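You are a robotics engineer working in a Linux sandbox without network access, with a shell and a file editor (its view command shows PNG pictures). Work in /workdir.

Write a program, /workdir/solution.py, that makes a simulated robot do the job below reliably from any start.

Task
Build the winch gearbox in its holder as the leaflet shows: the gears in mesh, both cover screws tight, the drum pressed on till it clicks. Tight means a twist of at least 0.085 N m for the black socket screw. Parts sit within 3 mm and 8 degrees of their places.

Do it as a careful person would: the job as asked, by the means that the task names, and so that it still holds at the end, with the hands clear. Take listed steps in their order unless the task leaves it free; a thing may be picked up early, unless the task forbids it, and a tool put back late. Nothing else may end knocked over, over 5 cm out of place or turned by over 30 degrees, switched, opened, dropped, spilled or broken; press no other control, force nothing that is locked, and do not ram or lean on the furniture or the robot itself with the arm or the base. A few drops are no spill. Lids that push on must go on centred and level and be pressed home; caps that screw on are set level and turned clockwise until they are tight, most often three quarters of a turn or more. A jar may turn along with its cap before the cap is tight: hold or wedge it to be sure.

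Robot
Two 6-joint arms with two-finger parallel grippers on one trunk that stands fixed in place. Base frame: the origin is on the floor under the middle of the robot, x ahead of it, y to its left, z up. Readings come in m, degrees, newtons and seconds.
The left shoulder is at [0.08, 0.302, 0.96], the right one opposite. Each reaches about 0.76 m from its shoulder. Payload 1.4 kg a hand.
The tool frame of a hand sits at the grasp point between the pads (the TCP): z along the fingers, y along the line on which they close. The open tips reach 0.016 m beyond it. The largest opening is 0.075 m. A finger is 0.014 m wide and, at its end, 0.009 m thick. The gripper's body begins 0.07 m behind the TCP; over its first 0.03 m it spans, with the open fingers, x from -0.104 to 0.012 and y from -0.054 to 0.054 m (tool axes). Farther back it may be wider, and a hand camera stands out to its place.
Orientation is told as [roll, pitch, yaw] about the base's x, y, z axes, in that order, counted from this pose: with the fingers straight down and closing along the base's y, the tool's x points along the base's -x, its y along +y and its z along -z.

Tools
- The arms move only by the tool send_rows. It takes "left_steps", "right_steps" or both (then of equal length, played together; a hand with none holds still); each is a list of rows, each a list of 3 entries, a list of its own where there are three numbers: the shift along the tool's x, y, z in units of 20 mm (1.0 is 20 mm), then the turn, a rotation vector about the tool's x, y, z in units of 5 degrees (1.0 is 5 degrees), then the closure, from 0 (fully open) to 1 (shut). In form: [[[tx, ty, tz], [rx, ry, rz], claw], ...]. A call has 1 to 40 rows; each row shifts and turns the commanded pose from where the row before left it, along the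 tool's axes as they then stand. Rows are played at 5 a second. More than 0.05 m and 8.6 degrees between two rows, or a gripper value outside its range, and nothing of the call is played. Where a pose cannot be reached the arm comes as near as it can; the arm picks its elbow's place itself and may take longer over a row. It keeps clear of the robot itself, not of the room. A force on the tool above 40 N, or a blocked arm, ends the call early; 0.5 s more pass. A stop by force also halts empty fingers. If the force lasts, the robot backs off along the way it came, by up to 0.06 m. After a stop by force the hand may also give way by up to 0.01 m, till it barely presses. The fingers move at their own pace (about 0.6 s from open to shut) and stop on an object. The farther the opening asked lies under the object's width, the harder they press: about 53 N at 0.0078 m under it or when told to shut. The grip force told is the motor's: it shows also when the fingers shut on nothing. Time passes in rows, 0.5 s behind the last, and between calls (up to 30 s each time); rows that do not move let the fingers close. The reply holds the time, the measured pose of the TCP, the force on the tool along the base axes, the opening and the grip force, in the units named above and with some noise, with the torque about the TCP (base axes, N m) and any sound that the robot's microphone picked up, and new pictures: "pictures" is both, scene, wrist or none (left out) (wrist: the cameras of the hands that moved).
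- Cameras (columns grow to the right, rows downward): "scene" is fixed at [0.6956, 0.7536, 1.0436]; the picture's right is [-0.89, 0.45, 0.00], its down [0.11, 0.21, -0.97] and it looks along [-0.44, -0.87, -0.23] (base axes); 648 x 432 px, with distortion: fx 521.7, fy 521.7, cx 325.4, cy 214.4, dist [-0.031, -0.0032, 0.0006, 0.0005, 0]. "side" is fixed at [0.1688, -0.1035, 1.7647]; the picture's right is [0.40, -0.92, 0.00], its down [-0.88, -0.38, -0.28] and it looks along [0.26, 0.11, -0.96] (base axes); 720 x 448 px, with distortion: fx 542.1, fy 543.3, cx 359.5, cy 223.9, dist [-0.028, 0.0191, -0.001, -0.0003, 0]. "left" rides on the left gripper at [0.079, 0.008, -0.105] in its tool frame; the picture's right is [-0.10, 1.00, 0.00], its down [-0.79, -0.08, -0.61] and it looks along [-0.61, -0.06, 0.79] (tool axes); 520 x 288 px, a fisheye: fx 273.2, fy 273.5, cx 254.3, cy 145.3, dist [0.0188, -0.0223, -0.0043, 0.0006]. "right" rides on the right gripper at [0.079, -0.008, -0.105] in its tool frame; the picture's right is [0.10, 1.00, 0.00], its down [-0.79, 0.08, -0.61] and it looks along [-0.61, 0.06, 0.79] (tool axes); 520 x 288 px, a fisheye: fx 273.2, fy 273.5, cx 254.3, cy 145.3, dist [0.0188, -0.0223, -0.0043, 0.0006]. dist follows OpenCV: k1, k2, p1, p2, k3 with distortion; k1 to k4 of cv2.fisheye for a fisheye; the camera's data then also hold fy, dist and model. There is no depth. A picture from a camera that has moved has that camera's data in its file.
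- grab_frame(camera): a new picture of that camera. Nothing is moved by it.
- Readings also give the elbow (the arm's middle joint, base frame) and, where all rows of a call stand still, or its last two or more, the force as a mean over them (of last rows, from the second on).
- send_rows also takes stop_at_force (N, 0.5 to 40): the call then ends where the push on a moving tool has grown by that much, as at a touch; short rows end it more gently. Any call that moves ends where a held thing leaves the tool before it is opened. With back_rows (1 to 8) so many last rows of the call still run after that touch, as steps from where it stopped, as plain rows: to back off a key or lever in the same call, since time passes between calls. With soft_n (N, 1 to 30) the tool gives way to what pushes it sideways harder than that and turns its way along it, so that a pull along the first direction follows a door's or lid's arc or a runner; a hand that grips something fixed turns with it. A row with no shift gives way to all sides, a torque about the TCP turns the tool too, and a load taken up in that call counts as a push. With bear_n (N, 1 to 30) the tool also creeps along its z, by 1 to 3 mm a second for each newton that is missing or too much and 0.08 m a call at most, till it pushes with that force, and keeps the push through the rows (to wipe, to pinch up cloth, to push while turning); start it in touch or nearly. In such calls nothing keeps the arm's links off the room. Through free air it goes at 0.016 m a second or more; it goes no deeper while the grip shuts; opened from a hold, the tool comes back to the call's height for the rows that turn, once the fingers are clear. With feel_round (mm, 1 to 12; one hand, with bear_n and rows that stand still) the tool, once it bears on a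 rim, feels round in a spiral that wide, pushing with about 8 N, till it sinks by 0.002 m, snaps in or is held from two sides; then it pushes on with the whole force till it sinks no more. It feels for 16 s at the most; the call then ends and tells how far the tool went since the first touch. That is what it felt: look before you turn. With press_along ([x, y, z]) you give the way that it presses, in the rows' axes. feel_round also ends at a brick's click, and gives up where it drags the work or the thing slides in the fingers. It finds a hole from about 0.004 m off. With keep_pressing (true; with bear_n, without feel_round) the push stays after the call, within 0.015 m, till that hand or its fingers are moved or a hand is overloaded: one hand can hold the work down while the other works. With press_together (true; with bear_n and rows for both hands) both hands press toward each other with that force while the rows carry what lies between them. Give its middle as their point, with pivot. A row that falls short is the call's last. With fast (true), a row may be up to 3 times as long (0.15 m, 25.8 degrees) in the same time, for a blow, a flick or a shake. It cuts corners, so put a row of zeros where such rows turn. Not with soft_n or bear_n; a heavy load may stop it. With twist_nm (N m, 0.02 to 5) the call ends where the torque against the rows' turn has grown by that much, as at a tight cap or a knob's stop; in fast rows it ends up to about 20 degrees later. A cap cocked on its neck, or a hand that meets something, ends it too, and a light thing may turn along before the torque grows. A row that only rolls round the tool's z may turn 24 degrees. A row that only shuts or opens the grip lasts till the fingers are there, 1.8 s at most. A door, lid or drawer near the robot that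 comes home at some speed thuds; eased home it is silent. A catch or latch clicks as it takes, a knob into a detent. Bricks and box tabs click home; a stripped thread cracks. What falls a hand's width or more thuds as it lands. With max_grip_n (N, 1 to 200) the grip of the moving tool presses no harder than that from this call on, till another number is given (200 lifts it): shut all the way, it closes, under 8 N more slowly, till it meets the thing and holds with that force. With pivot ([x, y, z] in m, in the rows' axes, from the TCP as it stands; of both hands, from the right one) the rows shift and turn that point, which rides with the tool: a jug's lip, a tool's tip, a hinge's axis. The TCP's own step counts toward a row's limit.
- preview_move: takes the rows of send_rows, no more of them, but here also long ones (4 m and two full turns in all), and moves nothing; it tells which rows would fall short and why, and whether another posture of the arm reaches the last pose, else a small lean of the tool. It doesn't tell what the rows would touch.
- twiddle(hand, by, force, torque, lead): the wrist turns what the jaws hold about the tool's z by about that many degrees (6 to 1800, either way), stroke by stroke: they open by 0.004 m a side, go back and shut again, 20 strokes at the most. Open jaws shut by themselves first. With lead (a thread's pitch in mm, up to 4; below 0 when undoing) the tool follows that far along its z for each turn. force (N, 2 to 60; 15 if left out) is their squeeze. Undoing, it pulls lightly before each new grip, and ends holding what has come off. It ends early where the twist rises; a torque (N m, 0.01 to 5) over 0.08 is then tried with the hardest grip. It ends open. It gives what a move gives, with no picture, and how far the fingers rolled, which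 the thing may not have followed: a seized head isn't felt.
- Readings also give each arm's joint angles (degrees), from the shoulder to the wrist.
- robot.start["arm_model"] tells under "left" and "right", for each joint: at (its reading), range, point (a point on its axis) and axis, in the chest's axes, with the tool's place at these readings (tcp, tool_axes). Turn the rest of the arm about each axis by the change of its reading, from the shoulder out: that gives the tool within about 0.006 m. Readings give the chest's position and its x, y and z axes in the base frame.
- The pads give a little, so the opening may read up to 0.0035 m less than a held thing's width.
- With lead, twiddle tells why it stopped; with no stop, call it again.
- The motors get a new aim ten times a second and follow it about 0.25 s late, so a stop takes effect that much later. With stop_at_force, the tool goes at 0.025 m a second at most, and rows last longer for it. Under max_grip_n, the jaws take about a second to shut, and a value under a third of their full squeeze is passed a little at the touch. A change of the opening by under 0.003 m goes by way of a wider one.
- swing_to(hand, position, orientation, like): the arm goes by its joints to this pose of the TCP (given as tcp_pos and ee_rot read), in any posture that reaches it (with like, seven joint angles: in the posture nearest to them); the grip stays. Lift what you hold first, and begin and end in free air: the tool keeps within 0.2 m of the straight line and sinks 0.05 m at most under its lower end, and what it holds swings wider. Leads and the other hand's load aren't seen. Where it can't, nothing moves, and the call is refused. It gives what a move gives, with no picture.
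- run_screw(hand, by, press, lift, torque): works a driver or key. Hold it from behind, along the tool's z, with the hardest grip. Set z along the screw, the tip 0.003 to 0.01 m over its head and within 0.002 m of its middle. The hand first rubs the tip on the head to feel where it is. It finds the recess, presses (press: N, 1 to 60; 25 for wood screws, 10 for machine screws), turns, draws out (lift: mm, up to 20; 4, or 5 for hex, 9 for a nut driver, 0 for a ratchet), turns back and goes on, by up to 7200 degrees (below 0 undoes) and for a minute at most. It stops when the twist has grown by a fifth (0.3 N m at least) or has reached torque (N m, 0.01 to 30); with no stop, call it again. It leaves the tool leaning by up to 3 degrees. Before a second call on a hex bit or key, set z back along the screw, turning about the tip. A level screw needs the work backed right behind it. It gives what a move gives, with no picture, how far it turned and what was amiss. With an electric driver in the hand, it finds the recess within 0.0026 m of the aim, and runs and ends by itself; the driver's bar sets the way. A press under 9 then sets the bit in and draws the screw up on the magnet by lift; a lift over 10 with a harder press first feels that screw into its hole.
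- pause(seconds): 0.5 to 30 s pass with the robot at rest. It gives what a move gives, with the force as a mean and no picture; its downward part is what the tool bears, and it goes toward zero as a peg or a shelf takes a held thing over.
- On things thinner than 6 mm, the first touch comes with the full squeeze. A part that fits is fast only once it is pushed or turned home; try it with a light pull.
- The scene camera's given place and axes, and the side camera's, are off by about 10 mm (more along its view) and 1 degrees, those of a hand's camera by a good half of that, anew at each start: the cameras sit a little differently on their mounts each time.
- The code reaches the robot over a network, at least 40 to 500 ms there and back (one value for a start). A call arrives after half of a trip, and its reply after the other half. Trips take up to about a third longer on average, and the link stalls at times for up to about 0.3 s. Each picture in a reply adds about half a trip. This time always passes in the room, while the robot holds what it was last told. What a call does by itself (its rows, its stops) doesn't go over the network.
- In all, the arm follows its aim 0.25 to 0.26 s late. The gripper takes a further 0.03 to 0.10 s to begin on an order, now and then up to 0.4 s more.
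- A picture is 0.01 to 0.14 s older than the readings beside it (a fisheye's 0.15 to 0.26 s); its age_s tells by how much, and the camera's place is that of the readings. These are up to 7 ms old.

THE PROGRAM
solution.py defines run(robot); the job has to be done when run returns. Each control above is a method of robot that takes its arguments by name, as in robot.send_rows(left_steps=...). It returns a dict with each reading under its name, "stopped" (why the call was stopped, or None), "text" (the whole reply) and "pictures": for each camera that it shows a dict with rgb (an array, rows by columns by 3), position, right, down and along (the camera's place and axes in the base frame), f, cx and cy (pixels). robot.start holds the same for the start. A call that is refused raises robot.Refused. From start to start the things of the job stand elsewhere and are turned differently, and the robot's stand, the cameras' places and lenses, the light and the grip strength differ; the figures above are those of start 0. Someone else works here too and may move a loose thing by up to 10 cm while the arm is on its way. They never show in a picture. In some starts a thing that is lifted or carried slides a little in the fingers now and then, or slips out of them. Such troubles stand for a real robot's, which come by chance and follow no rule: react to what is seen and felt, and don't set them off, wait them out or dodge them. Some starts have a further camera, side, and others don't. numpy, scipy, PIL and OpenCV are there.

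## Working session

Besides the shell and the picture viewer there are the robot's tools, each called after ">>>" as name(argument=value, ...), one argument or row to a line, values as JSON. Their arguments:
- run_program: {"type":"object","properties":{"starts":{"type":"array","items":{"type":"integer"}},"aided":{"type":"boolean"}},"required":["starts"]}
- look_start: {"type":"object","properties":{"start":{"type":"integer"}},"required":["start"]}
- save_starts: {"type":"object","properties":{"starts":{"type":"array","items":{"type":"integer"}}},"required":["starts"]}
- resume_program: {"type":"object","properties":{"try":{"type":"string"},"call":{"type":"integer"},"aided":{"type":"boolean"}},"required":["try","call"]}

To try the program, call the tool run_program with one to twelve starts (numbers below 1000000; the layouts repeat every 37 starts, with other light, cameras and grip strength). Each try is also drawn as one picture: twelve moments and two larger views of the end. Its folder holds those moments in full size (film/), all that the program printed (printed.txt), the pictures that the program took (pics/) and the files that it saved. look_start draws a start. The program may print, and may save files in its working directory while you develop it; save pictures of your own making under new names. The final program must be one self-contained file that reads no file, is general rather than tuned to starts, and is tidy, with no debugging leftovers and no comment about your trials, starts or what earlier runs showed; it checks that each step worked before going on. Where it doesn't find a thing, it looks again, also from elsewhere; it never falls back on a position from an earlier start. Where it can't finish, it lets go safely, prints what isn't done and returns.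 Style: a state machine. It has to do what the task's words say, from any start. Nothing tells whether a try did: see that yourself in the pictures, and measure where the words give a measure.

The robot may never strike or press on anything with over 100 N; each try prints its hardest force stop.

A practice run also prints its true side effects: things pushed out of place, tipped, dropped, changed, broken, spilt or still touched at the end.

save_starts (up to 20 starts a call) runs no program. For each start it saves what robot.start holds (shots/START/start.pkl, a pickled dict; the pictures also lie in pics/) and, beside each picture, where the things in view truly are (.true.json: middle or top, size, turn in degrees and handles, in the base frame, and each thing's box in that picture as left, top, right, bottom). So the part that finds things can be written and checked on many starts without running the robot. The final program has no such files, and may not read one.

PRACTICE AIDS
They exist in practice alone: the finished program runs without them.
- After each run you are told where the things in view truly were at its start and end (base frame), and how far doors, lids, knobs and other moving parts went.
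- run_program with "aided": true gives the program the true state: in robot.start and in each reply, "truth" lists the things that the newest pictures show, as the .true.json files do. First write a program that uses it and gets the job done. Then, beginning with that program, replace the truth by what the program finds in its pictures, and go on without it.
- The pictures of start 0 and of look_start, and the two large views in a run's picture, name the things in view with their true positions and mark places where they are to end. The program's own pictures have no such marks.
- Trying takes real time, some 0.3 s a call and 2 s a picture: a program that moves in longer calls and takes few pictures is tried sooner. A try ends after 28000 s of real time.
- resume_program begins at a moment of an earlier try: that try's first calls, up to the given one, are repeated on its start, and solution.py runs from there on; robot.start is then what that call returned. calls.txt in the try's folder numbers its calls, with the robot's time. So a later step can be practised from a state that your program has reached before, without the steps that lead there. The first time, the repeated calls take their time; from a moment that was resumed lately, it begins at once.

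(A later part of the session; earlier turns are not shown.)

>>> run_program(
  starts=[76,77,81,84],
  aided=true,
)

```text
start 76: the program ran to its end; ended at 955 s after 441 calls; force stops 0; side effects: none; picture: runs/035_start76/film.png
truly, at the start (base frame, m): bronze bush middle [0.338, 0.13, 0.747], turned -169.0 degrees; short steel shaft middle [0.509, 0.165, 0.769], turned -92.0 degrees; bronze bush middle [0.467, 0.237, 0.747], turned -67.0 degrees; short steel shaft middle [0.508, 0.131, 0.769], turned -92.0 degrees; bronze bush middle [0.222, 0.121, 0.747], turned 121.0 degrees; long steel shaft middle [0.507, 0.097, 0.777], turned -92.0 degrees; black spacer middle [0.336, 0.177, 0.744], turned 119.0 degrees; orange double gear middle [0.251, -0.262, 0.749], turned 27.0 degrees; white pinion middle [0.286, 0.139, 0.749], turned -178.0 degrees; blue output gear middle [0.249, -0.152, 0.744], turned 162.0 degrees; clear gearbox cover middle [0.409, -0.228, 0.753], turned -82.0 degrees; black socket screw middle [0.221, -0.075, 0.748], turned -142.0 degrees; black socket screw middle [0.333, 0.096, 0.748], turned 176.0 degrees; red winch drum middle [0.534, -0.214, 0.751], turned 121.0 degrees; purple gearbox case middle [0.33, -0.05, 0.763], turned -90.0 degrees; address label middle [0.446, 0.34, 0.815], turned -90.0 degrees
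truly, at the end (base frame, m): bronze bush middle [0.331, -0.011, 0.755], turned 157.0 degrees; short steel shaft middle [0.331, -0.011, 0.769], turned 162.0 degrees; bronze bush middle [0.33, -0.042, 0.755], turned -41.0 degrees; short steel shaft middle [0.331, -0.042, 0.769], turned -168.0 degrees; bronze bush middle [0.33, -0.072, 0.755], turned -176.0 degrees; long steel shaft middle [0.331, -0.072, 0.777], turned -89.0 degrees; orange double gear middle [0.331, -0.042, 0.771], turned 49.0 degrees; white pinion middle [0.331, -0.011, 0.771], turned 137.0 degrees; blue output gear middle [0.331, -0.072, 0.775], turned 152.0 degrees; clear gearbox cover middle [0.331, -0.05, 0.785], turned -90.0 degrees; black socket screw middle [0.33, -0.108, 0.786], turned -16.0 degrees; black socket screw middle [0.33, 0.008, 0.786], turned -43.0 degrees; red winch drum middle [0.331, -0.072, 0.803], turned 145.0 degrees; teal mailer right inner wall middle [0.338, 0.484, 0.741], turned to -0.0 degrees (shut 90.0, open 0.0); teal mailer right front ear middle [0.261, 0.55, 0.741], turned to -0.0 degrees (shut 90.0, open 0.0); teal mailer right wall top middle [0.338, 0.513, 0.741], turned to -0.0 degrees (shut 90.0, open 0.0)
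truly, parts that move: teal mailer right inner wall turns from 90 (shut) to 0 (open) degrees: -0 at the start, -0 to -0 on the way, -0 at the end; teal mailer right front ear turns from 90 (shut) to 0 (open) degrees: -0 at the start, -0 to -0 on the way, -0 at the end; teal mailer right outer wall turns from 90 (shut) to 0 (open) degrees: -0 at the start, -0 to -0 on the way, -0 at the end; teal mailer right wall top turns from 90 (shut) to 0 (open) degrees: -0 at the start, -0 to -0 on the way, -0 at the end

start 77: the program ran to its end; ended at 1280 s after 506 calls; force stops 0; side effects: none; picture: runs/035_start77/film.png
truly, at the start (base frame, m): bronze bush middle [0.621, 0.19, 0.747], turned 147.0 degrees; short steel shaft middle [0.54, 0.239, 0.769], turned -90.0 degrees; bronze bush middle [0.472, 0.026, 0.747], turned -40.0 degrees; short steel shaft middle [0.54, 0.205, 0.769], turned -90.0 degrees; bronze bush middle [0.477, 0.103, 0.747], turned -156.0 degrees; long steel shaft middle [0.54, 0.171, 0.777], turned -90.0 degrees; black spacer middle [0.492, -0.043, 0.744], turned -86.0 degrees; orange double gear middle [0.378, -0.096, 0.749], turned -164.0 degrees; white pinion middle [0.404, 0.217, 0.749], turned -56.0 degrees; blue output gear middle [0.306, 0.148, 0.744], turned 173.0 degrees; clear gearbox cover middle [0.592, -0.076, 0.753], turned -109.0 degrees; black socket screw middle [0.394, 0.164, 0.748], turned 27.0 degrees; black socket screw middle [0.435, 0.124, 0.748], turned -94.0 degrees; red winch drum middle [0.466, -0.154, 0.751], turned -89.0 degrees; purple gearbox case middle [0.38, 0.05, 0.763], turned -90.0 degrees; red-handled hex key middle [0.54, 0.069, 0.789], turned -90.0 degrees
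truly, at the end (base frame, m): bronze bush middle [0.38, 0.059, 0.755], turned 106.0 degrees; short steel shaft middle [0.38, 0.089, 0.77], turned -120.0 degrees; bronze bush middle [0.38, 0.089, 0.755], turned -10.0 degrees; short steel shaft middle [0.38, 0.059, 0.769], turned -170.0 degrees; long steel shaft middle [0.38, 0.029, 0.777], turned -113.0 degrees; black spacer middle [0.379, 0.028, 0.766], turned -102.0 degrees; orange double gear middle [0.38, 0.058, 0.771], turned -102.0 degrees; white pinion middle [0.38, 0.089, 0.771], turned -126.0 degrees; blue output gear middle [0.38, 0.028, 0.775], turned 57.0 degrees; clear gearbox cover middle [0.379, 0.05, 0.785], turned -90.0 degrees; black socket screw middle [0.38, 0.109, 0.786], turned 172.0 degrees; black socket screw middle [0.38, -0.007, 0.786], turned -27.0 degrees; red winch drum middle [0.38, 0.028, 0.803], turned -65.0 degrees; address label middle [0.496, 0.44, 0.815], turned -90.0 degrees; teal mailer right inner wall middle [0.388, 0.584, 0.741], turned to -0.0 degrees (shut 90.0, open 0.0); teal mailer right front ear middle [0.311, 0.65, 0.741], turned to -0.0 degrees (shut 90.0, open 0.0)
truly, parts that move: teal mailer right inner wall turns from 90 (shut) to 0 (open) degrees: -0 at the start, -0 to -0 on the way, -0 at the end; teal mailer right front ear turns from 90 (shut) to 0 (open) degrees: -0 at the start, -0 to -0 on the way, -0 at the end
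thread: the blue gear does not go in
approach: the cover is not where it was

start 81: the program ran to its end; ended at 1000 s after 426 calls; force stops 0; side effects: none; picture: runs/035_start81/film.png
truly, at the start (base frame, m): bronze bush middle [0.538, 0.032, 0.747], turned -151.0 degrees; short steel shaft middle [0.417, 0.161, 0.769], turned -85.0 degrees; bronze bush middle [0.281, -0.228, 0.747], turned -154.0 degrees; short steel shaft middle [0.42, 0.127, 0.769], turned -85.0 degrees; bronze bush middle [0.284, 0.086, 0.747], turned -116.0 degrees; long steel shaft middle [0.422, 0.094, 0.777], turned -85.0 degrees; black spacer middle [0.368, -0.024, 0.744], turned 87.0 degrees; orange double gear middle [0.188, -0.042, 0.749], turned 111.0 degrees; white pinion middle [0.389, -0.064, 0.749], turned -114.0 degrees; blue output gear middle [0.357, -0.192, 0.744], turned 107.0 degrees; clear gearbox cover middle [0.511, -0.129, 0.753], turned -105.0 degrees; black socket screw middle [0.221, 0.204, 0.748], turned 46.0 degrees; black socket screw middle [0.522, 0.131, 0.748], turned 172.0 degrees; red winch drum middle [0.27, -0.285, 0.751], turned -145.0 degrees; red-handled hex key middle [0.431, -0.008, 0.789], turned -85.0 degrees; drilled parts block middle [0.424, 0.078, 0.752], turned -85.0 degrees
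truly, at the end (base frame, m): bronze bush middle [0.28, -0.042, 0.755], turned 147.0 degrees; short steel shaft middle [0.28, -0.042, 0.769], turned -74.0 degrees; bronze bush middle [0.28, -0.072, 0.755], turned -138.0 degrees; short steel shaft middle [0.28, -0.012, 0.769], turned -75.0 degrees; long steel shaft middle [0.28, -0.072, 0.777], turned -79.0 degrees; orange double gear middle [0.28, -0.042, 0.771], turned -177.0 degrees; white pinion middle [0.28, -0.012, 0.771], turned 56.0 degrees; blue output gear middle [0.28, -0.072, 0.775], turned 153.0 degrees; clear gearbox cover middle [0.279, -0.05, 0.785], turned -90.0 degrees; black socket screw middle [0.28, -0.108, 0.786], turned -113.0 degrees; black socket screw middle [0.28, 0.008, 0.786], turned -15.0 degrees; red winch drum middle [0.28, -0.072, 0.803], turned -146.0 degrees; address label middle [0.396, 0.34, 0.815], turned -90.0 degrees; teal mailer right inner wall middle [0.288, 0.484, 0.741], turned to -0.0 degrees (shut 90.0, open 0.0); teal mailer right wall top middle [0.288, 0.513, 0.741], turned to -0.0 degrees (shut 90.0, open 0.0); teal mailer right outer wall middle [0.288, 0.542, 0.741], turned to -0.0 degrees (shut 90.0, open 0.0)
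truly, parts that move: teal mailer right inner wall turns from 90 (shut) to 0 (open) degrees: -0 at the start, -0 to -0 on the way, -0 at the end; teal mailer right wall top turns from 90 (shut) to 0 (open) degrees: -0 at the start, -0 to -0 on the way, -0 at the end; teal mailer right outer wall turns from 90 (shut) to 0 (open) degrees: -0 at the start, -0 to -0 on the way, -0 at the end

start 84: the program ran to its end; ended at 1258 s after 528 calls; force stops 0; side effects: none; picture: runs/035_start84/film.png
truly, at the start (base frame, m): bronze bush middle [0.393, 0.288, 0.747], turned -95.0 degrees; short steel shaft middle [0.48, 0.23, 0.769], turned -81.0 degrees; bronze bush middle [0.378, -0.082, 0.747], turned 62.0 degrees; short steel shaft middle [0.485, 0.196, 0.769], turned -81.0 degrees; bronze bush middle [0.436, -0.065, 0.747], turned 83.0 degrees; long steel shaft middle [0.49, 0.163, 0.777], turned -81.0 degrees; black spacer middle [0.378, 0.17, 0.744], turned -140.0 degrees; orange double gear middle [0.247, -0.176, 0.749], turned -93.0 degrees; white pinion middle [0.304, 0.287, 0.749], turned 173.0 degrees; blue output gear middle [0.324, -0.193, 0.744], turned -110.0 degrees; clear gearbox cover middle [0.504, -0.091, 0.753], turned -92.0 degrees; black socket screw middle [0.423, 0.261, 0.748], turned -80.0 degrees; black socket screw middle [0.232, -0.041, 0.748], turned -118.0 degrees; red winch drum middle [0.581, 0.057, 0.751], turned 30.0 degrees; purple gearbox case middle [0.33, 0.05, 0.763], turned -90.0 degrees; red-handled hex key middle [0.505, 0.062, 0.789], turned -81.0 degrees
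truly, at the end (base frame, m): bronze bush middle [0.33, 0.088, 0.755], turned -180.0 degrees; short steel shaft middle [0.33, 0.088, 0.77], turned -169.0 degrees; bronze bush middle [0.329, 0.028, 0.755], turned 100.0 degrees; short steel shaft middle [0.329, 0.058, 0.77], turned -166.0 degrees; bronze bush middle [0.329, 0.058, 0.755], turned 62.0 degrees; long steel shaft middle [0.327, 0.028, 0.777], turned -127.0 degrees; orange double gear middle [0.328, 0.058, 0.771], turned -59.0 degrees; white pinion middle [0.33, 0.088, 0.771], turned 99.0 degrees; blue output gear middle [0.328, 0.028, 0.776], turned -67.0 degrees; clear gearbox cover middle [0.328, 0.051, 0.785], turned -93.0 degrees; black socket screw middle [0.33, 0.108, 0.786], turned 47.0 degrees; black socket screw middle [0.235, -0.034, 0.744], turned -172.0 degrees; red winch drum middle [0.581, 0.057, 0.751], turned 30.0 degrees; address label middle [0.446, 0.44, 0.815], turned -90.0 degrees; teal mailer right inner wall middle [0.338, 0.584, 0.741], turned to -0.0 degrees (shut 90.0, open 0.0); label feeder middle [0.491, 0.44, 0.777], turned -90.0 degrees
truly, parts that move: teal mailer right inner wall turns from 90 (shut) to 0 (open) degrees: -0 at the start, -0 to -0 on the way, -0 at the end
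thread: the screw does not go in
tighten: the fingers stand 0 mm apart on the screw
tighten: the fingers stand 0 mm apart on the screw
tighten: the fingers stand 0 mm apart on the screw
tighten: the fingers stand 0 mm apart on the screw
tighten: the fingers stand 0 mm apart on the screw
tighten: the fingers stand 0 mm apart on the screw
tighten: the fingers stand 0 mm apart on the screw
not done: the screw
not done: the drum
```

```bash
cd /workdir && ls && wc -l src/*.py
```

```text
__pycache__
base.py
cal1.pkl
cal2.pkl
cal3.pkl
dev
ex
exp.py
fing.pkl
fing.py
fr.py
g1.pkl
g1.py
g2.py
grid0.py
grid1.py
k1.py
kin0.py
last.sh
lay.py
lay2.py
lg.sh
mk.sh
mont.py
pics
runs
shots
solution.py
src
src_v0
src_v1
src_v2
src_v3
src_v4
src_v5
start0
t1.py
t2.py
t3.py
t4.py
t5.py
t6.py
v
vis0.py
   118 src/a_geom.py
   285 src/b_shot.py
   275 src/c_arm.py
   215 src/d_shapes.py
    86 src/e_relief.py
   442 src/f_bench.py
   381 src/g_plan.py
   575 src/h_job.py
  2377 total
```

```bash
cd /workdir && cat src/h_job.py
```

```text
# --------------------------------------------------------------------------
# The job
# --------------------------------------------------------------------------

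# Views as (x, y, z, yaw, tilt) for the left hand, mirrored for the right. The first are for
# finding the case; in the survey, x and y count from the case.
OVERVIEWS = ((0.25, 0.02, 0.92, -15, -10), (0.33, 0.06, 0.88, -15, -10), (0.36, 0.0, 0.92, -40, 0),
             (0.28, 0.12, 0.92, -10, -10))
SURVEY = ((-0.11, 0.06, 0.88, -10, -15), (0.01, 0.06, 0.87, -15, -10), (0.13, 0.11, 0.88, -15, 15),
          (0.14, 0.25, 0.88, 25, 5), (0.09, 0.32, 0.87, -60, -15), (0.0, 0.20, 0.87, 30, -15),
          (-0.10, 0.25, 0.88, 0, -15))
PARK = (0.24, 0.43, 0.95, 0, 0)

# For the parts that can catch on a neighbour a little over their seat: the degrees over which
# to vary their turn, and the way along the case that leads away from that neighbour.
CATCHES = {'orange gear': (12, 1), 'pinion': (36, 1), 'blue gear': (12, -1), 'cover': (2, 0)}
ON_SHAFT = ('spacer', 'orange gear', 'pinion', 'blue gear', 'cover', 'drum')
WIDE = ('orange gear', 'blue gear', 'drum')     # these hide the case when they are close over it
CLEAR_IN_HAND = ('bush', 'pinion', 'cover') + WIDE      # these show their edges between the fingers
SEATED = 2.5 * MM                           # how far over its seat a part may seem to stop
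PECK = 3.5 * MM                             # how far past a level the hand aims to try whether a part passes
SCREW_HOME = 38 * MM                        # the height of a tight screw's foot
RUN_DOWN = 1300                             # degrees from a screw's first thread to its seat
TIGHT = 0.13                                # N m, with room for the errors of the reading
MOST_PRESS = 26                             # N on the drum
MOST_TOUCHES = 20                           # in one search for a hole
MOST_TROUBLES = 8                           # in one step
MOST_PLANS = 20                             # in one step


def view_of(arm, view, origin=(0.0, 0.0)):
    x, y, z, yaw, tilt = view
    side = SIDE[arm.hand]
    return within_reach(arm, Pose([origin[0] + x, origin[1] + side * y, z], attitude(side * yaw, tilt)))


class Job:
    """The state machine: each state is a method that returns the next state."""

    def __init__(self, robot):
        self.robot = robot
        self.arms = [Arm(robot, hand) for hand in HANDS]
        self.arm = self.arms[1]
        self.bench = Bench()
        self.todo = list(LEAFLET)
        self.plan = None
        self.thing = None           # the part that is being worked on
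        self.held = None            # the pose of the part in the hand, in the tool frame
        self.target = None          # the pose in which that part is about to enter
        self.lightly = True         # whether the joints' friction lets the hand feel a light touch
        self.troubles = self.plans = 0

    def run(self):
        state = self.orient
        while state:
            try:
                state = state()
            except (Trouble, self.robot.Refused) as trouble:
                print(f'{state.__name__}: {trouble}')
                self.troubles += 1
                state = None if state == self.finish else self.recover if self.troubles < MOST_TROUBLES else self.finish
        for step in self.todo:
            print(f'not done: the {step.kind}')

    # ---- moving ----

    def use(self, arm):
        """Makes this the working arm, with the other one out of its way."""
        if arm is not self.arm:
            self.travel(view_of(self.arm, PARK))
            self.arm = arm

    def way_to(self, goal):
        """Poses that take the hand up, over everything, and down to a goal."""
        arm, start = self.arm, self.arm.pose
        skin = gripper_skin(round(max(arm.width, OPENING * (1 - arm.claw)), 2))
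        if self.held:
            skin = np.r_[skin, self.held @ self.thing.shape.skin()]
        over = way_over(arm, start, arm.beside(goal).shifted(UP * 0.015), self.bench.relief(), skin)
        rise, fall = way_up(arm, start, over[0].p[2]), way_up(arm, goal, over[-1].p[2])
        return rise[1:] + over + [arm.beside(pose) for pose in fall[:1:-1]] + fall[1::-1]

    def travel(self, goal):
        arm = self.arm
        stopped = arm.move(*self.way_to(goal), step=0.04, learn=0.4)
        if stopped:
            raise Trouble(stopped)
        if norm(arm.pose.p - goal.p) > 0.015 or angle_between(arm.pose.R, goal.R) > 5:
            raise Trouble('the hand did not get to its place')

    def descend(self, pose):
        """Takes the open fingers down to a pose under them."""
        over = pose.shifted(UP * np.clip(self.arm.pose.p[2] - pose.p[2] - 2 * MM, 3 * MM, 0.02))
        if self.arm.move(over, pose, step=4 * MM, learn=0.7, stop_at_force=18):
            raise Trouble(f'the hand met something on the way down to the {self.thing.kind}')

    def rise(self, height):
        self.arm.shift(UP * height, step=4 * MM)

    @property
    def part(self):
        """The pose of the part in the hand."""
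        return self.arm.pose @ self.held

    @property
    def height(self):
        """How high over the table the foot of the part in the hand is."""
        return self.part.p[2] - TABLE

    def holding(self, pose, height):
        """The tool's pose with the held part on the upright line of a pose, at this height."""
        return Pose(at(pose.p, TABLE + height), pose.R) @ self.held.inv()

    def hop(self, height):
        """Lifts the held part straight to this height, and brings it onto the target's line there."""
        self.arm.move(self.holding(self.part, height), self.holding(self.target, height), step=3 * MM)

    def hover(self, level):
        """Brings the held part onto the target's line from its side, a little over a level."""
        top = self.holding(self.target, level + 9 * MM)
        self.arm.move(self.holding(self.part, max(self.height, level + 9 * MM)), self.arm.beside(top),
                      self.arm.beside(top).shifted(-UP * MM), top.shifted(-UP * 2 * MM), top.shifted(-UP * 5 * MM),
                      step=3 * MM, learn=0.4)

    def sink(self, level, rim=None, past=6 * MM):
        """Lowers the held part, aiming a little past a level, till it rests there, on the rim or on something else.

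        The joints' friction can feel like a touch, so a stop at another height is tried more firmly.
        """
        for count in range(5):
            before = self.height
            stopped = self.arm.touch(before - level + past, 8 if self.lightly and not count else 12)
            self.check_grip()
            stuck = count and self.height > before - MM
            if count and not stuck:
                self.lightly = False
            if stuck or not stopped or self.height < level + SEATED or (rim and abs(self.height - rim) < 2 * MM):
                break

    def passes(self, level, misses=0):
        """Whether the held part gets under a level. If it stops there, it bears too lightly to tip a shaft."""
        if self.height > level - PECK / 2:
            self.sink(level, past=PECK + min(misses, 10) * 0.25 * MM)
        return self.height < level - PECK / 2

    def close_on(self):
        """Grips the thing, and sees how it sits in the hand."""
        arm, thing, before = self.arm, self.thing, self.arm.reading()
        arm.set_opening(0, max_grip_n=200)
        self.check_grip()
        shot = arm.look()
        self.held = between_pads(thing, arm.correction.true(before.toward(arm.reading(), 0.6)))
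        if thing.upright and thing.kind in CLEAR_IN_HAND:
            doubt = freedom((0.3, 0.5, 0.7), (1.3, 0.4, 0.1), spin(shot.tool.yaw))
            pose = shot.tool @ self.held
            pose, share = self.measure(shot, thing.shape.outline, Pose(at(pose.p, thing.pose.p[2]), pose.R), doubt)
            if share > 0.45:
                self.held = shot.tool.inv() @ pose

    def check_grip(self):
        if abs(self.arm.width + 1.5 * MM - self.plan.width) > 2.8 * MM:
            raise Trouble(f'the fingers stand {self.arm.width / MM:.0f} mm apart on the {self.thing.kind}')

    def let_go(self):
        self.arm.set_opening(self.plan.width + LET_GO)
        self.held = None

    # ---- seeing ----

    def measure(self, shot, outline, pose, covariance, search=2.0):
        return align(shot, outline, pose, covariance, search)

    def see_thing(self, shot, doubt):
        """Measures the thing where it's thought to be, give or take doubt millimetres."""
        thing = self.thing
        if thing.kind in SHAFTS and thing.upright:
            measured = self.see_block(shot)
            pose, share, _ = shaft_fit(shot, thing.pose, 1 if measured else doubt)
            pose, there = thing.pose if measured else pose, share > 0.4
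        else:
            spread = freedom((0, 0, 2 * (thing.kind == 'cover' or not thing.upright)), (doubt, doubt, 0))
            pose, share = self.measure(shot, thing.shape.outline, thing.pose, spread)
            if share < 0.6 and thing.kind != 'cover':
                other = align(shot, thing.shape.outline, centred(shot, thing).pose, spread, 2)
                pose, share = other if other[1] > share + 0.05 else (pose, share)
            there = share > (0.4 if thing.kind == 'cover' else 0.28) and Thing(thing.kind, pose).likeness(shot)[0] > 0.25
        if there:
            thing.pose = pose
        elif not thing.examined:
            raise Trouble(f'the {thing.kind} is not where it was')

    def see_block(self, shot):
        """Measures the block, whose holes tell best where the shafts' feet are; whether it could."""
        bench, pivot = self.bench, Pose(self.thing.pose.p)
        starts = [pivot @ Pose([0, 0, 0], spin(yaw)) @ pivot.inv() @ bench.block for yaw in (-6, -3, 0, 3, 6)]
        pose, share = max((align(shot, block_outline, start, freedom((0, 0, 1.5), (2, 2, 0)), 2) for start in starts),
                          key=lambda fit: fit[1])
        if share > 0.45:
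            for shaft in bench.loose:
                if shaft.kind in SHAFTS and shaft.upright:
                    shaft.pose = Pose(pose @ (bench.block.inv() @ shaft.pose.p))
            bench.block = pose
        return share > 0.45

    def see_case(self, shot):
        pose, share = self.measure(shot, case_outline, self.bench.case, freedom((0, 0, 0.5), (0.7, 0.7, 0)), 2)
        if share > 0.4:
            self.bench.case = pose

    def is_screw(self, shot):
        """Whether what was taken for the spacer from afar is a screw."""
        thing = self.thing
        screws = [screw.on_level(thing.underside) for screw in bearings('screw', thing.middle, LEANS['screw'][:2])]
        shares = [align(shot, guess.shape.outline, centred(shot, guess).pose, freedom(shifts=(1.5, 1.5, 0)), 2)[1]
                  for guess in [thing] + screws]
        return max(shares[1:]) > shares[0] + 0.12

    def views_from(self, poses):
        """Pictures from these poses, with the fingers open."""
        self.arm.claw, shots = 0.0, []
        for pose in poses:
            self.travel(pose)
            shots.append(self.arm.look())
        return shots

    def calibrate(self, pictures):
        """Finds the camera's place on the hand and the arm's errors; gives the located pictures."""
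        arm = self.arm
        arm.mount = camera_on_tool(pictures, arm.nominal, arm.width)
        arm.correction = Correction(arm.hand)
        shots = [arm.look(picture) for picture in pictures]
        if self.bench.case:
            arm.correction.terms[16:] += max(SQUARES, key=lambda shift: agreement(
                shots, [self.bench.case.shifted(-shift) @ solid for solid in CASE_SOLIDS], ('purple',)))
        return [arm.look(picture) for picture in pictures]

    # ---- states: finding things ----

    def orient(self):
        """Looks for the case from above."""
        self.use(self.arms[0])
        pictures = [self.arm.snap()]
        for view in OVERVIEWS:
            self.travel(view_of(self.arm, view))
            pictures.append(self.arm.snap())
            if len(pictures) > 2:
                self.bench.case = find_case(self.calibrate(pictures[::-1]))
                if self.bench.case:
                    return self.survey
        raise Trouble('the case is not in view')

    def survey(self):
        """Looks over the whole table with both hands."""
        shots = []
        for arm in sorted(self.arms, key=lambda arm: arm is not self.arm):
            self.use(arm)
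            arm.claw = 0.0
            pictures = []
            for view in SURVEY:
                self.travel(view_of(arm, view, self.bench.case.p))
                pictures.append(arm.snap())
            shots += [arm.look(picture) for picture in pictures] if self.bench.block else self.calibrate(pictures)
        if not self.bench.fitted:
            self.bench.case = find_case(shots) or self.bench.case
        self.bench.read(shots, [step.kind for step in self.todo])
        return self.choose

    def search(self):
        """Looks around the place where the thing was last."""
        arm, last = self.arm, self.thing.pose.p
        over = np.array([max(last[0], PORCH + 0.015), last[1], TABLE + 0.14])
        shots = self.views_from(within_reach(arm, Pose(over, attitude(yaw - swivel(arm, Pose(over)), -10)))
                                for yaw in (0, -60, 60))
        return self.examine if self.bench.find_again(shots, self.thing) else self.survey

    def examine(self):
        """Looks closely at the thing from two sides, to know how it lies and to take it unseen."""
        thing, self.plan = self.thing, None
        arm, poses = plan_views(self.arms, self.bench, thing)
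        self.use(arm)
        shots = self.views_from(poses)
        thing.examined = self.bench.find_again(shots, thing)
        for shot in shots:
            self.see_thing(shot, 1.5)
        thing.examined = True
        return self.choose

    def choose(self):
        """Plans the next step of the leaflet, or what has to be done before it."""
        if not self.todo or self.plans >= MOST_PLANS:
            return self.finish
        step, self.plan, self.thing = self.todo[0], None, None
        self.plans += 1
        if not self.bench.of_kind(step.kind):
            raise Trouble(f'the {step.kind} was not found')
        for self.thing in self.bench.of_kind(step.kind):
            if not self.thing.upright and not self.thing.examined:
                return self.examine
        self.plan = plan_step(self.arms, self.bench, step)
        self.thing = self.plan and self.plan.thing
        if not self.plan:
            raise Trouble(f'no way was found to take the {step.kind}')
        return self.examine if self.plan.blind and not self.thing.examined else self.approach

    # ---- states: handling a part ----

    def approach(self):
        """Goes over the thing, and makes sure that it is there."""
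        plan, thing = self.plan, self.thing
        self.use(plan.arm)
        self.arm.claw = 1 - plan.opening / OPENING
        grasp, before = plan.grasp(), thing.pose.p
        clear = self.bench.relief().lift(grasp @ gripper_skin(plan.opening)) + 0.01
        over = within_reach(self.arm, grasp.shifted(UP * clear))
        if grasp.p[0] < PORCH and not self.arm.can_pass(self.way_to(over) + [grasp]):
            self.arm.barred.append(grasp)
            return self.choose
        self.travel(over)
        shot = self.arm.look()
        if plan.blind:
            return self.grip
        if thing.kind == 'spacer' and self.is_screw(shot):
            self.bench.swap_names(thing, 'screw')
            return self.examine
        self.see_thing(shot, 2.5)
        return self.choose if norm(thing.pose.p - before) > 6 * MM else self.grip

    def grip(self):
        plan, thing = self.plan, self.thing
        self.descend(plan.grasp().shifted(UP * 7 * MM))
        shot = self.arm.look()
        if not plan.blind:
            self.see_thing(shot, 1)
        self.descend(plan.grasp())
        self.close_on()
        self.bench.loose.remove(thing)
        self.arm.clicked = False
        return self.carry

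    def carry(self):
        """Brings the part over its place."""
        step, self.target = self.plan.step, self.plan.goal
        self.lightly = True
        clear = 0.015 if step is None else step.entry - step.seat + (0.028 if step.kind in WIDE else 0.015)
        self.travel(within_reach(self.arm, self.target.shifted(UP * clear) @ self.held.inv()))
        self.check_grip()
        if step is None:
            return self.set_down
        self.see_case(self.arm.look())
        self.target = Pose(self.bench.case @ at((0, step.place), 0),
                           self.bench.case.R if step.kind == 'cover' else self.target.R)
        return self.thread

    def set_down(self):
        """Leaves the part on the mat."""
        thing, level = self.thing, self.plan.goal.p[2] - TABLE
        self.sink(level)
        if self.height > level + 8 * MM:
            raise Trouble(f'the {thing.kind} did not get down to the mat')
        left = Thing(thing.kind, self.part)
        thing.pose, thing.examined = left.rested().pose, False
        self.let_go()
        self.bench.loose.append(thing)
        return self.choose if left.upright else self.examine

    def thread(self):
        """Finds the hole or the shaft with light touches, each beside those that missed."""
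        step, middle = self.plan.step, self.target
        hunt, proud = Hunt(self.arm.pose.yaw, (1 + 0.3 * self.troubles) * MM), 0.0
        for misses in range(MOST_TOUCHES):
            self.target = middle.shifted(hunt.best())
            self.hover(step.entry + max(proud, 0))
            self.arm.look()
            if not hunt.promising(self.part.p - middle.p):
                continue
            if step.kind in ON_SHAFT:
                entered = self.passes(step.entry, misses) and self.passes(step.entry - 4.5 * MM, misses)
            else:
                self.sink(step.seat, step.entry)
                entered = self.height < (step.entry - 7.5 * MM if step.kind in SHAFTS else step.seat + SEATED)
            touched = self.part
            if entered or step.kind == 'bush' and self.twist_in():
                return self.press if step.kind == 'drum' else self.seat
            hunt.missed(touched.p - middle.p)
            before, proud = proud, touched.p[2] - TABLE - step.entry
            if min(before, proud) > SEATED:     # the part has slid in the fingers
                self.held = self.arm.pose.inv() @ self.part.shifted(-UP * min(before, proud))
                proud = 0.0
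        raise Trouble(f'the {step.kind} does not go in')

    def twist_in(self):
        """Presses a bush on the rim of its bore, turning it to and fro; whether it went in."""
        step = self.plan.step
        for depth in (4.5 * MM, 2 * MM):
            if self.height > step.entry - 3.5 * MM:
                self.arm.wiggle(self.part.p, [7, 14, 7, 0, -7, -14, -7, 0], depth)
        if step.seat + SEATED / 2 < self.height < step.entry - 3.5 * MM:
            self.sink(step.seat)
        return self.height < step.seat + SEATED

    def seat(self):
        """Lowers the part to its seat. One that catches, as a gear on its mate's teeth, is lifted and turned a little."""
        step, first = self.plan.step, self.target
        pitch, away = CATCHES.get(step.kind, (0, 0))
        for misses in range(9 if pitch else 4):
            if misses:
                self.target = Pose(first.p + self.bench.case.R[:, 1] * away * 0.7 * MM,
                                   spin(wrap(misses * 0.382, 1) * pitch) @ first.R)
                self.hop(self.height + 5 * MM)
            if self.height > step.seat + SEATED and (not pitch or self.passes(step.seat + 8 * MM, 2 * misses)):
                self.sink(step.seat)
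            if self.height < step.seat + SEATED:
                break
        return self.release

    def press(self):
        """Presses the drum on till it clicks."""
        arm = self.arm
        self.sink(self.plan.step.seat)
        for _ in range(10):
            if arm.clicked or arm.force[2] > MOST_PRESS:
                break
            arm.shift(-UP * 2 * MM, step=MM, settle=2)
        return self.release

    def release(self):
        step, thing = self.plan.step, self.thing
        seated = self.height < step.seat + SEATED
        thing.pose = self.bench.case @ Pose([0, step.place, step.seat])
        self.let_go()
        self.bench.fitted.append(thing)
        return self.inspect if seated else self.feel

    def feel(self):
        """Presses with the fingertips on a part that may not be home, and so feels how high it stands."""
        step, thing, arm = self.plan.step, self.thing, self.arm
        thing.pose = self.bench.case @ Pose([0, step.place, step.seat])
        home = tips_at(thing.pose @ at((0, 0), thing.shape.height), attitude(arm.pose.yaw, np.clip(arm.pose.tilt, -7, 10)))
        over, slack = step.entry - step.seat + 4 * MM, (7.5 if step.kind == 'screw' else 3.5) * MM
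        self.rise(max(home.p[2] + over - arm.pose.p[2], MM))
        arm.set_opening(9 * MM if step.kind in ON_SHAFT else 0)
        self.travel(home.shifted(UP * over))
        arm.touch(over + slack + 3.5 * MM, 7)
        proud = arm.pose.p[2] - home.p[2]
        self.rise(6 * MM)
        if proud < -slack:
            self.bench.fitted.remove(thing)
            raise Trouble(f'the {thing.kind} is not at its place')
        if proud < SEATED:
            return self.fasten
        thing.pose = thing.pose.shifted(UP * proud)
        return self.take_again

    def take_again(self):
        """Grips a part that stands too high where it is, to seat it once more."""
        plan, thing, arm = self.plan, self.thing, self.arm
        self.troubles += 1
        if self.troubles >= MOST_TROUBLES:
            raise Trouble(f'the {thing.kind} does not go down to its seat')
        plan.width = GRIPS[thing.kind].width
        arm.set_opening(plan.width + LET_GO)
        self.descend(grasp_of(thing, arm.pose.yaw - thing.pose.yaw, arm.pose.tilt))
        self.close_on()
        self.bench.fitted.remove(thing)
        self.target = thing.pose
        return self.press if thing.kind == 'drum' else self.seat

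    def inspect(self):
        """Sees whether the part has stayed where it belongs. In doubt, the fingers have to feel it."""
        thing = self.thing
        self.rise(0.03)
        shot = self.arm.look()
        self.see_case(shot)
        share = self.measure(shot, thing.shape.outline, thing.pose, freedom((1, 1, 0.5), (0.5, 0.5, 1)), 2)[1]
        return self.fasten if max(share, thing.likeness(shot)[0]) > 0.3 else self.feel

    def fasten(self):
        if self.thing.kind == 'drum' and not self.arm.clicked:
            return self.take_again
        return self.tighten if self.thing.kind == 'screw' else self.done

    def tighten(self):
        """Runs the screw down with a light grip on its head, and twists it tight with the full grip."""
        screw, opening = self.thing, GRIPS['screw'].width + LET_GO
        arm, first, last = plan_turning(self.arms, self.bench, screw)
        sweep, middle = min(first - last, 120), (first + last) / 2
        self.use(arm)
        arm.claw = 1 - opening / OPENING
        self.travel(head_grasp(screw, middle).shifted(UP * 0.02))
        self.see_case(arm.look())
        screw.pose = self.bench.case @ Pose([0, self.plan.step.place, self.plan.step.seat])
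        self.descend(head_grasp(screw, middle).shifted(UP * 9 * MM))
        self.descend(head_grasp(screw, middle))
        stops = 0
        for turned in np.arange(0, 2 * RUN_DOWN, sweep):
            arm.roll(wrap(arm.pose.yaw - middle) - sweep / 2, 20, opening)
            arm.move(head_grasp(screw, middle + sweep / 2), learn=0.4)
            if turned < RUN_DOWN:
                arm.roll(sweep, 12, 0, max_grip_n=15)
                self.check_grip()
                continue
            arm.set_opening(0, max_grip_n=200)
            self.check_grip()
            stops += 'torque' in (arm.roll(sweep, 2, twist_nm=TIGHT) or '')
            if stops == 2:
                arm.set_opening(opening)
                return self.check_screw
        raise Trouble('the screw does not get tight')

    def check_screw(self):
        """Sees whether the head of the screw is down on the cover."""
        screw = self.thing
        self.rise(0.025)
        shot = self.arm.look()
        self.see_case(shot)
        screw.pose = self.bench.case @ Pose([0, self.plan.step.place, SCREW_HOME])
        pose, share = self.measure(shot, above(screw.shape, 9 * MM), screw.pose, freedom((1, 1, 0), (0.3, 0.3, 2)))
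        if share > 0.4 and pose.p[2] > screw.pose.p[2] + 2 * MM and self.troubles < 2:
            self.troubles += 1
            return self.tighten
        return self.done

    def done(self):
        self.todo.pop(0)
        self.troubles = self.plans = 0
        return self.choose

    # ---- states: when something went wrong, and the end ----

    def recover(self):
        """Sees what there is in the hand and in the case, and where to go on from there."""
        plan, thing, arm = self.plan, self.thing, self.arm
        if not self.bench.case:
            return self.orient
        if thing is None or plan is None and self.troubles % 2:
            for arm in self.arms:
                arm.barred = []
            return self.survey
        if plan is None:
            return self.search
        if self.held and arm.width > plan.width - 4.5 * MM:
            return self.carry if thing.kind in SHAFTS else self.put_aside
        carried, self.held = self.held and self.part, None
        arm.set_opening(plan.opening)
        if carried:
            thing.pose = Pose(at(carried.p, TABLE))
            if plan.step and norm((carried.p - plan.goal.p)[:2]) < 6 * MM:
                self.bench.fitted.append(thing)
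        if thing in self.bench.fitted:
            return self.feel
        if thing in self.bench.loose:
            arm.barred.append(plan.grasp())
        return self.search

    def put_aside(self):
        """Chooses a place on the mat for the part in the hand, so that it can be gripped anew."""
        plan = self.plan
        self.thing.pose = self.part
        goal = next(places_aside(plan, self.held, self.bench, self.bench.relief()), None)
        if goal:
            plan.goal, plan.step = goal, None
        return self.carry

    def finish(self):
        if self.held:
            self.arm.touch(self.height, 8)
            self.let_go()
        self.travel(view_of(self.arm, PARK))
        return None


def run(robot):
    Job(robot).run()
```

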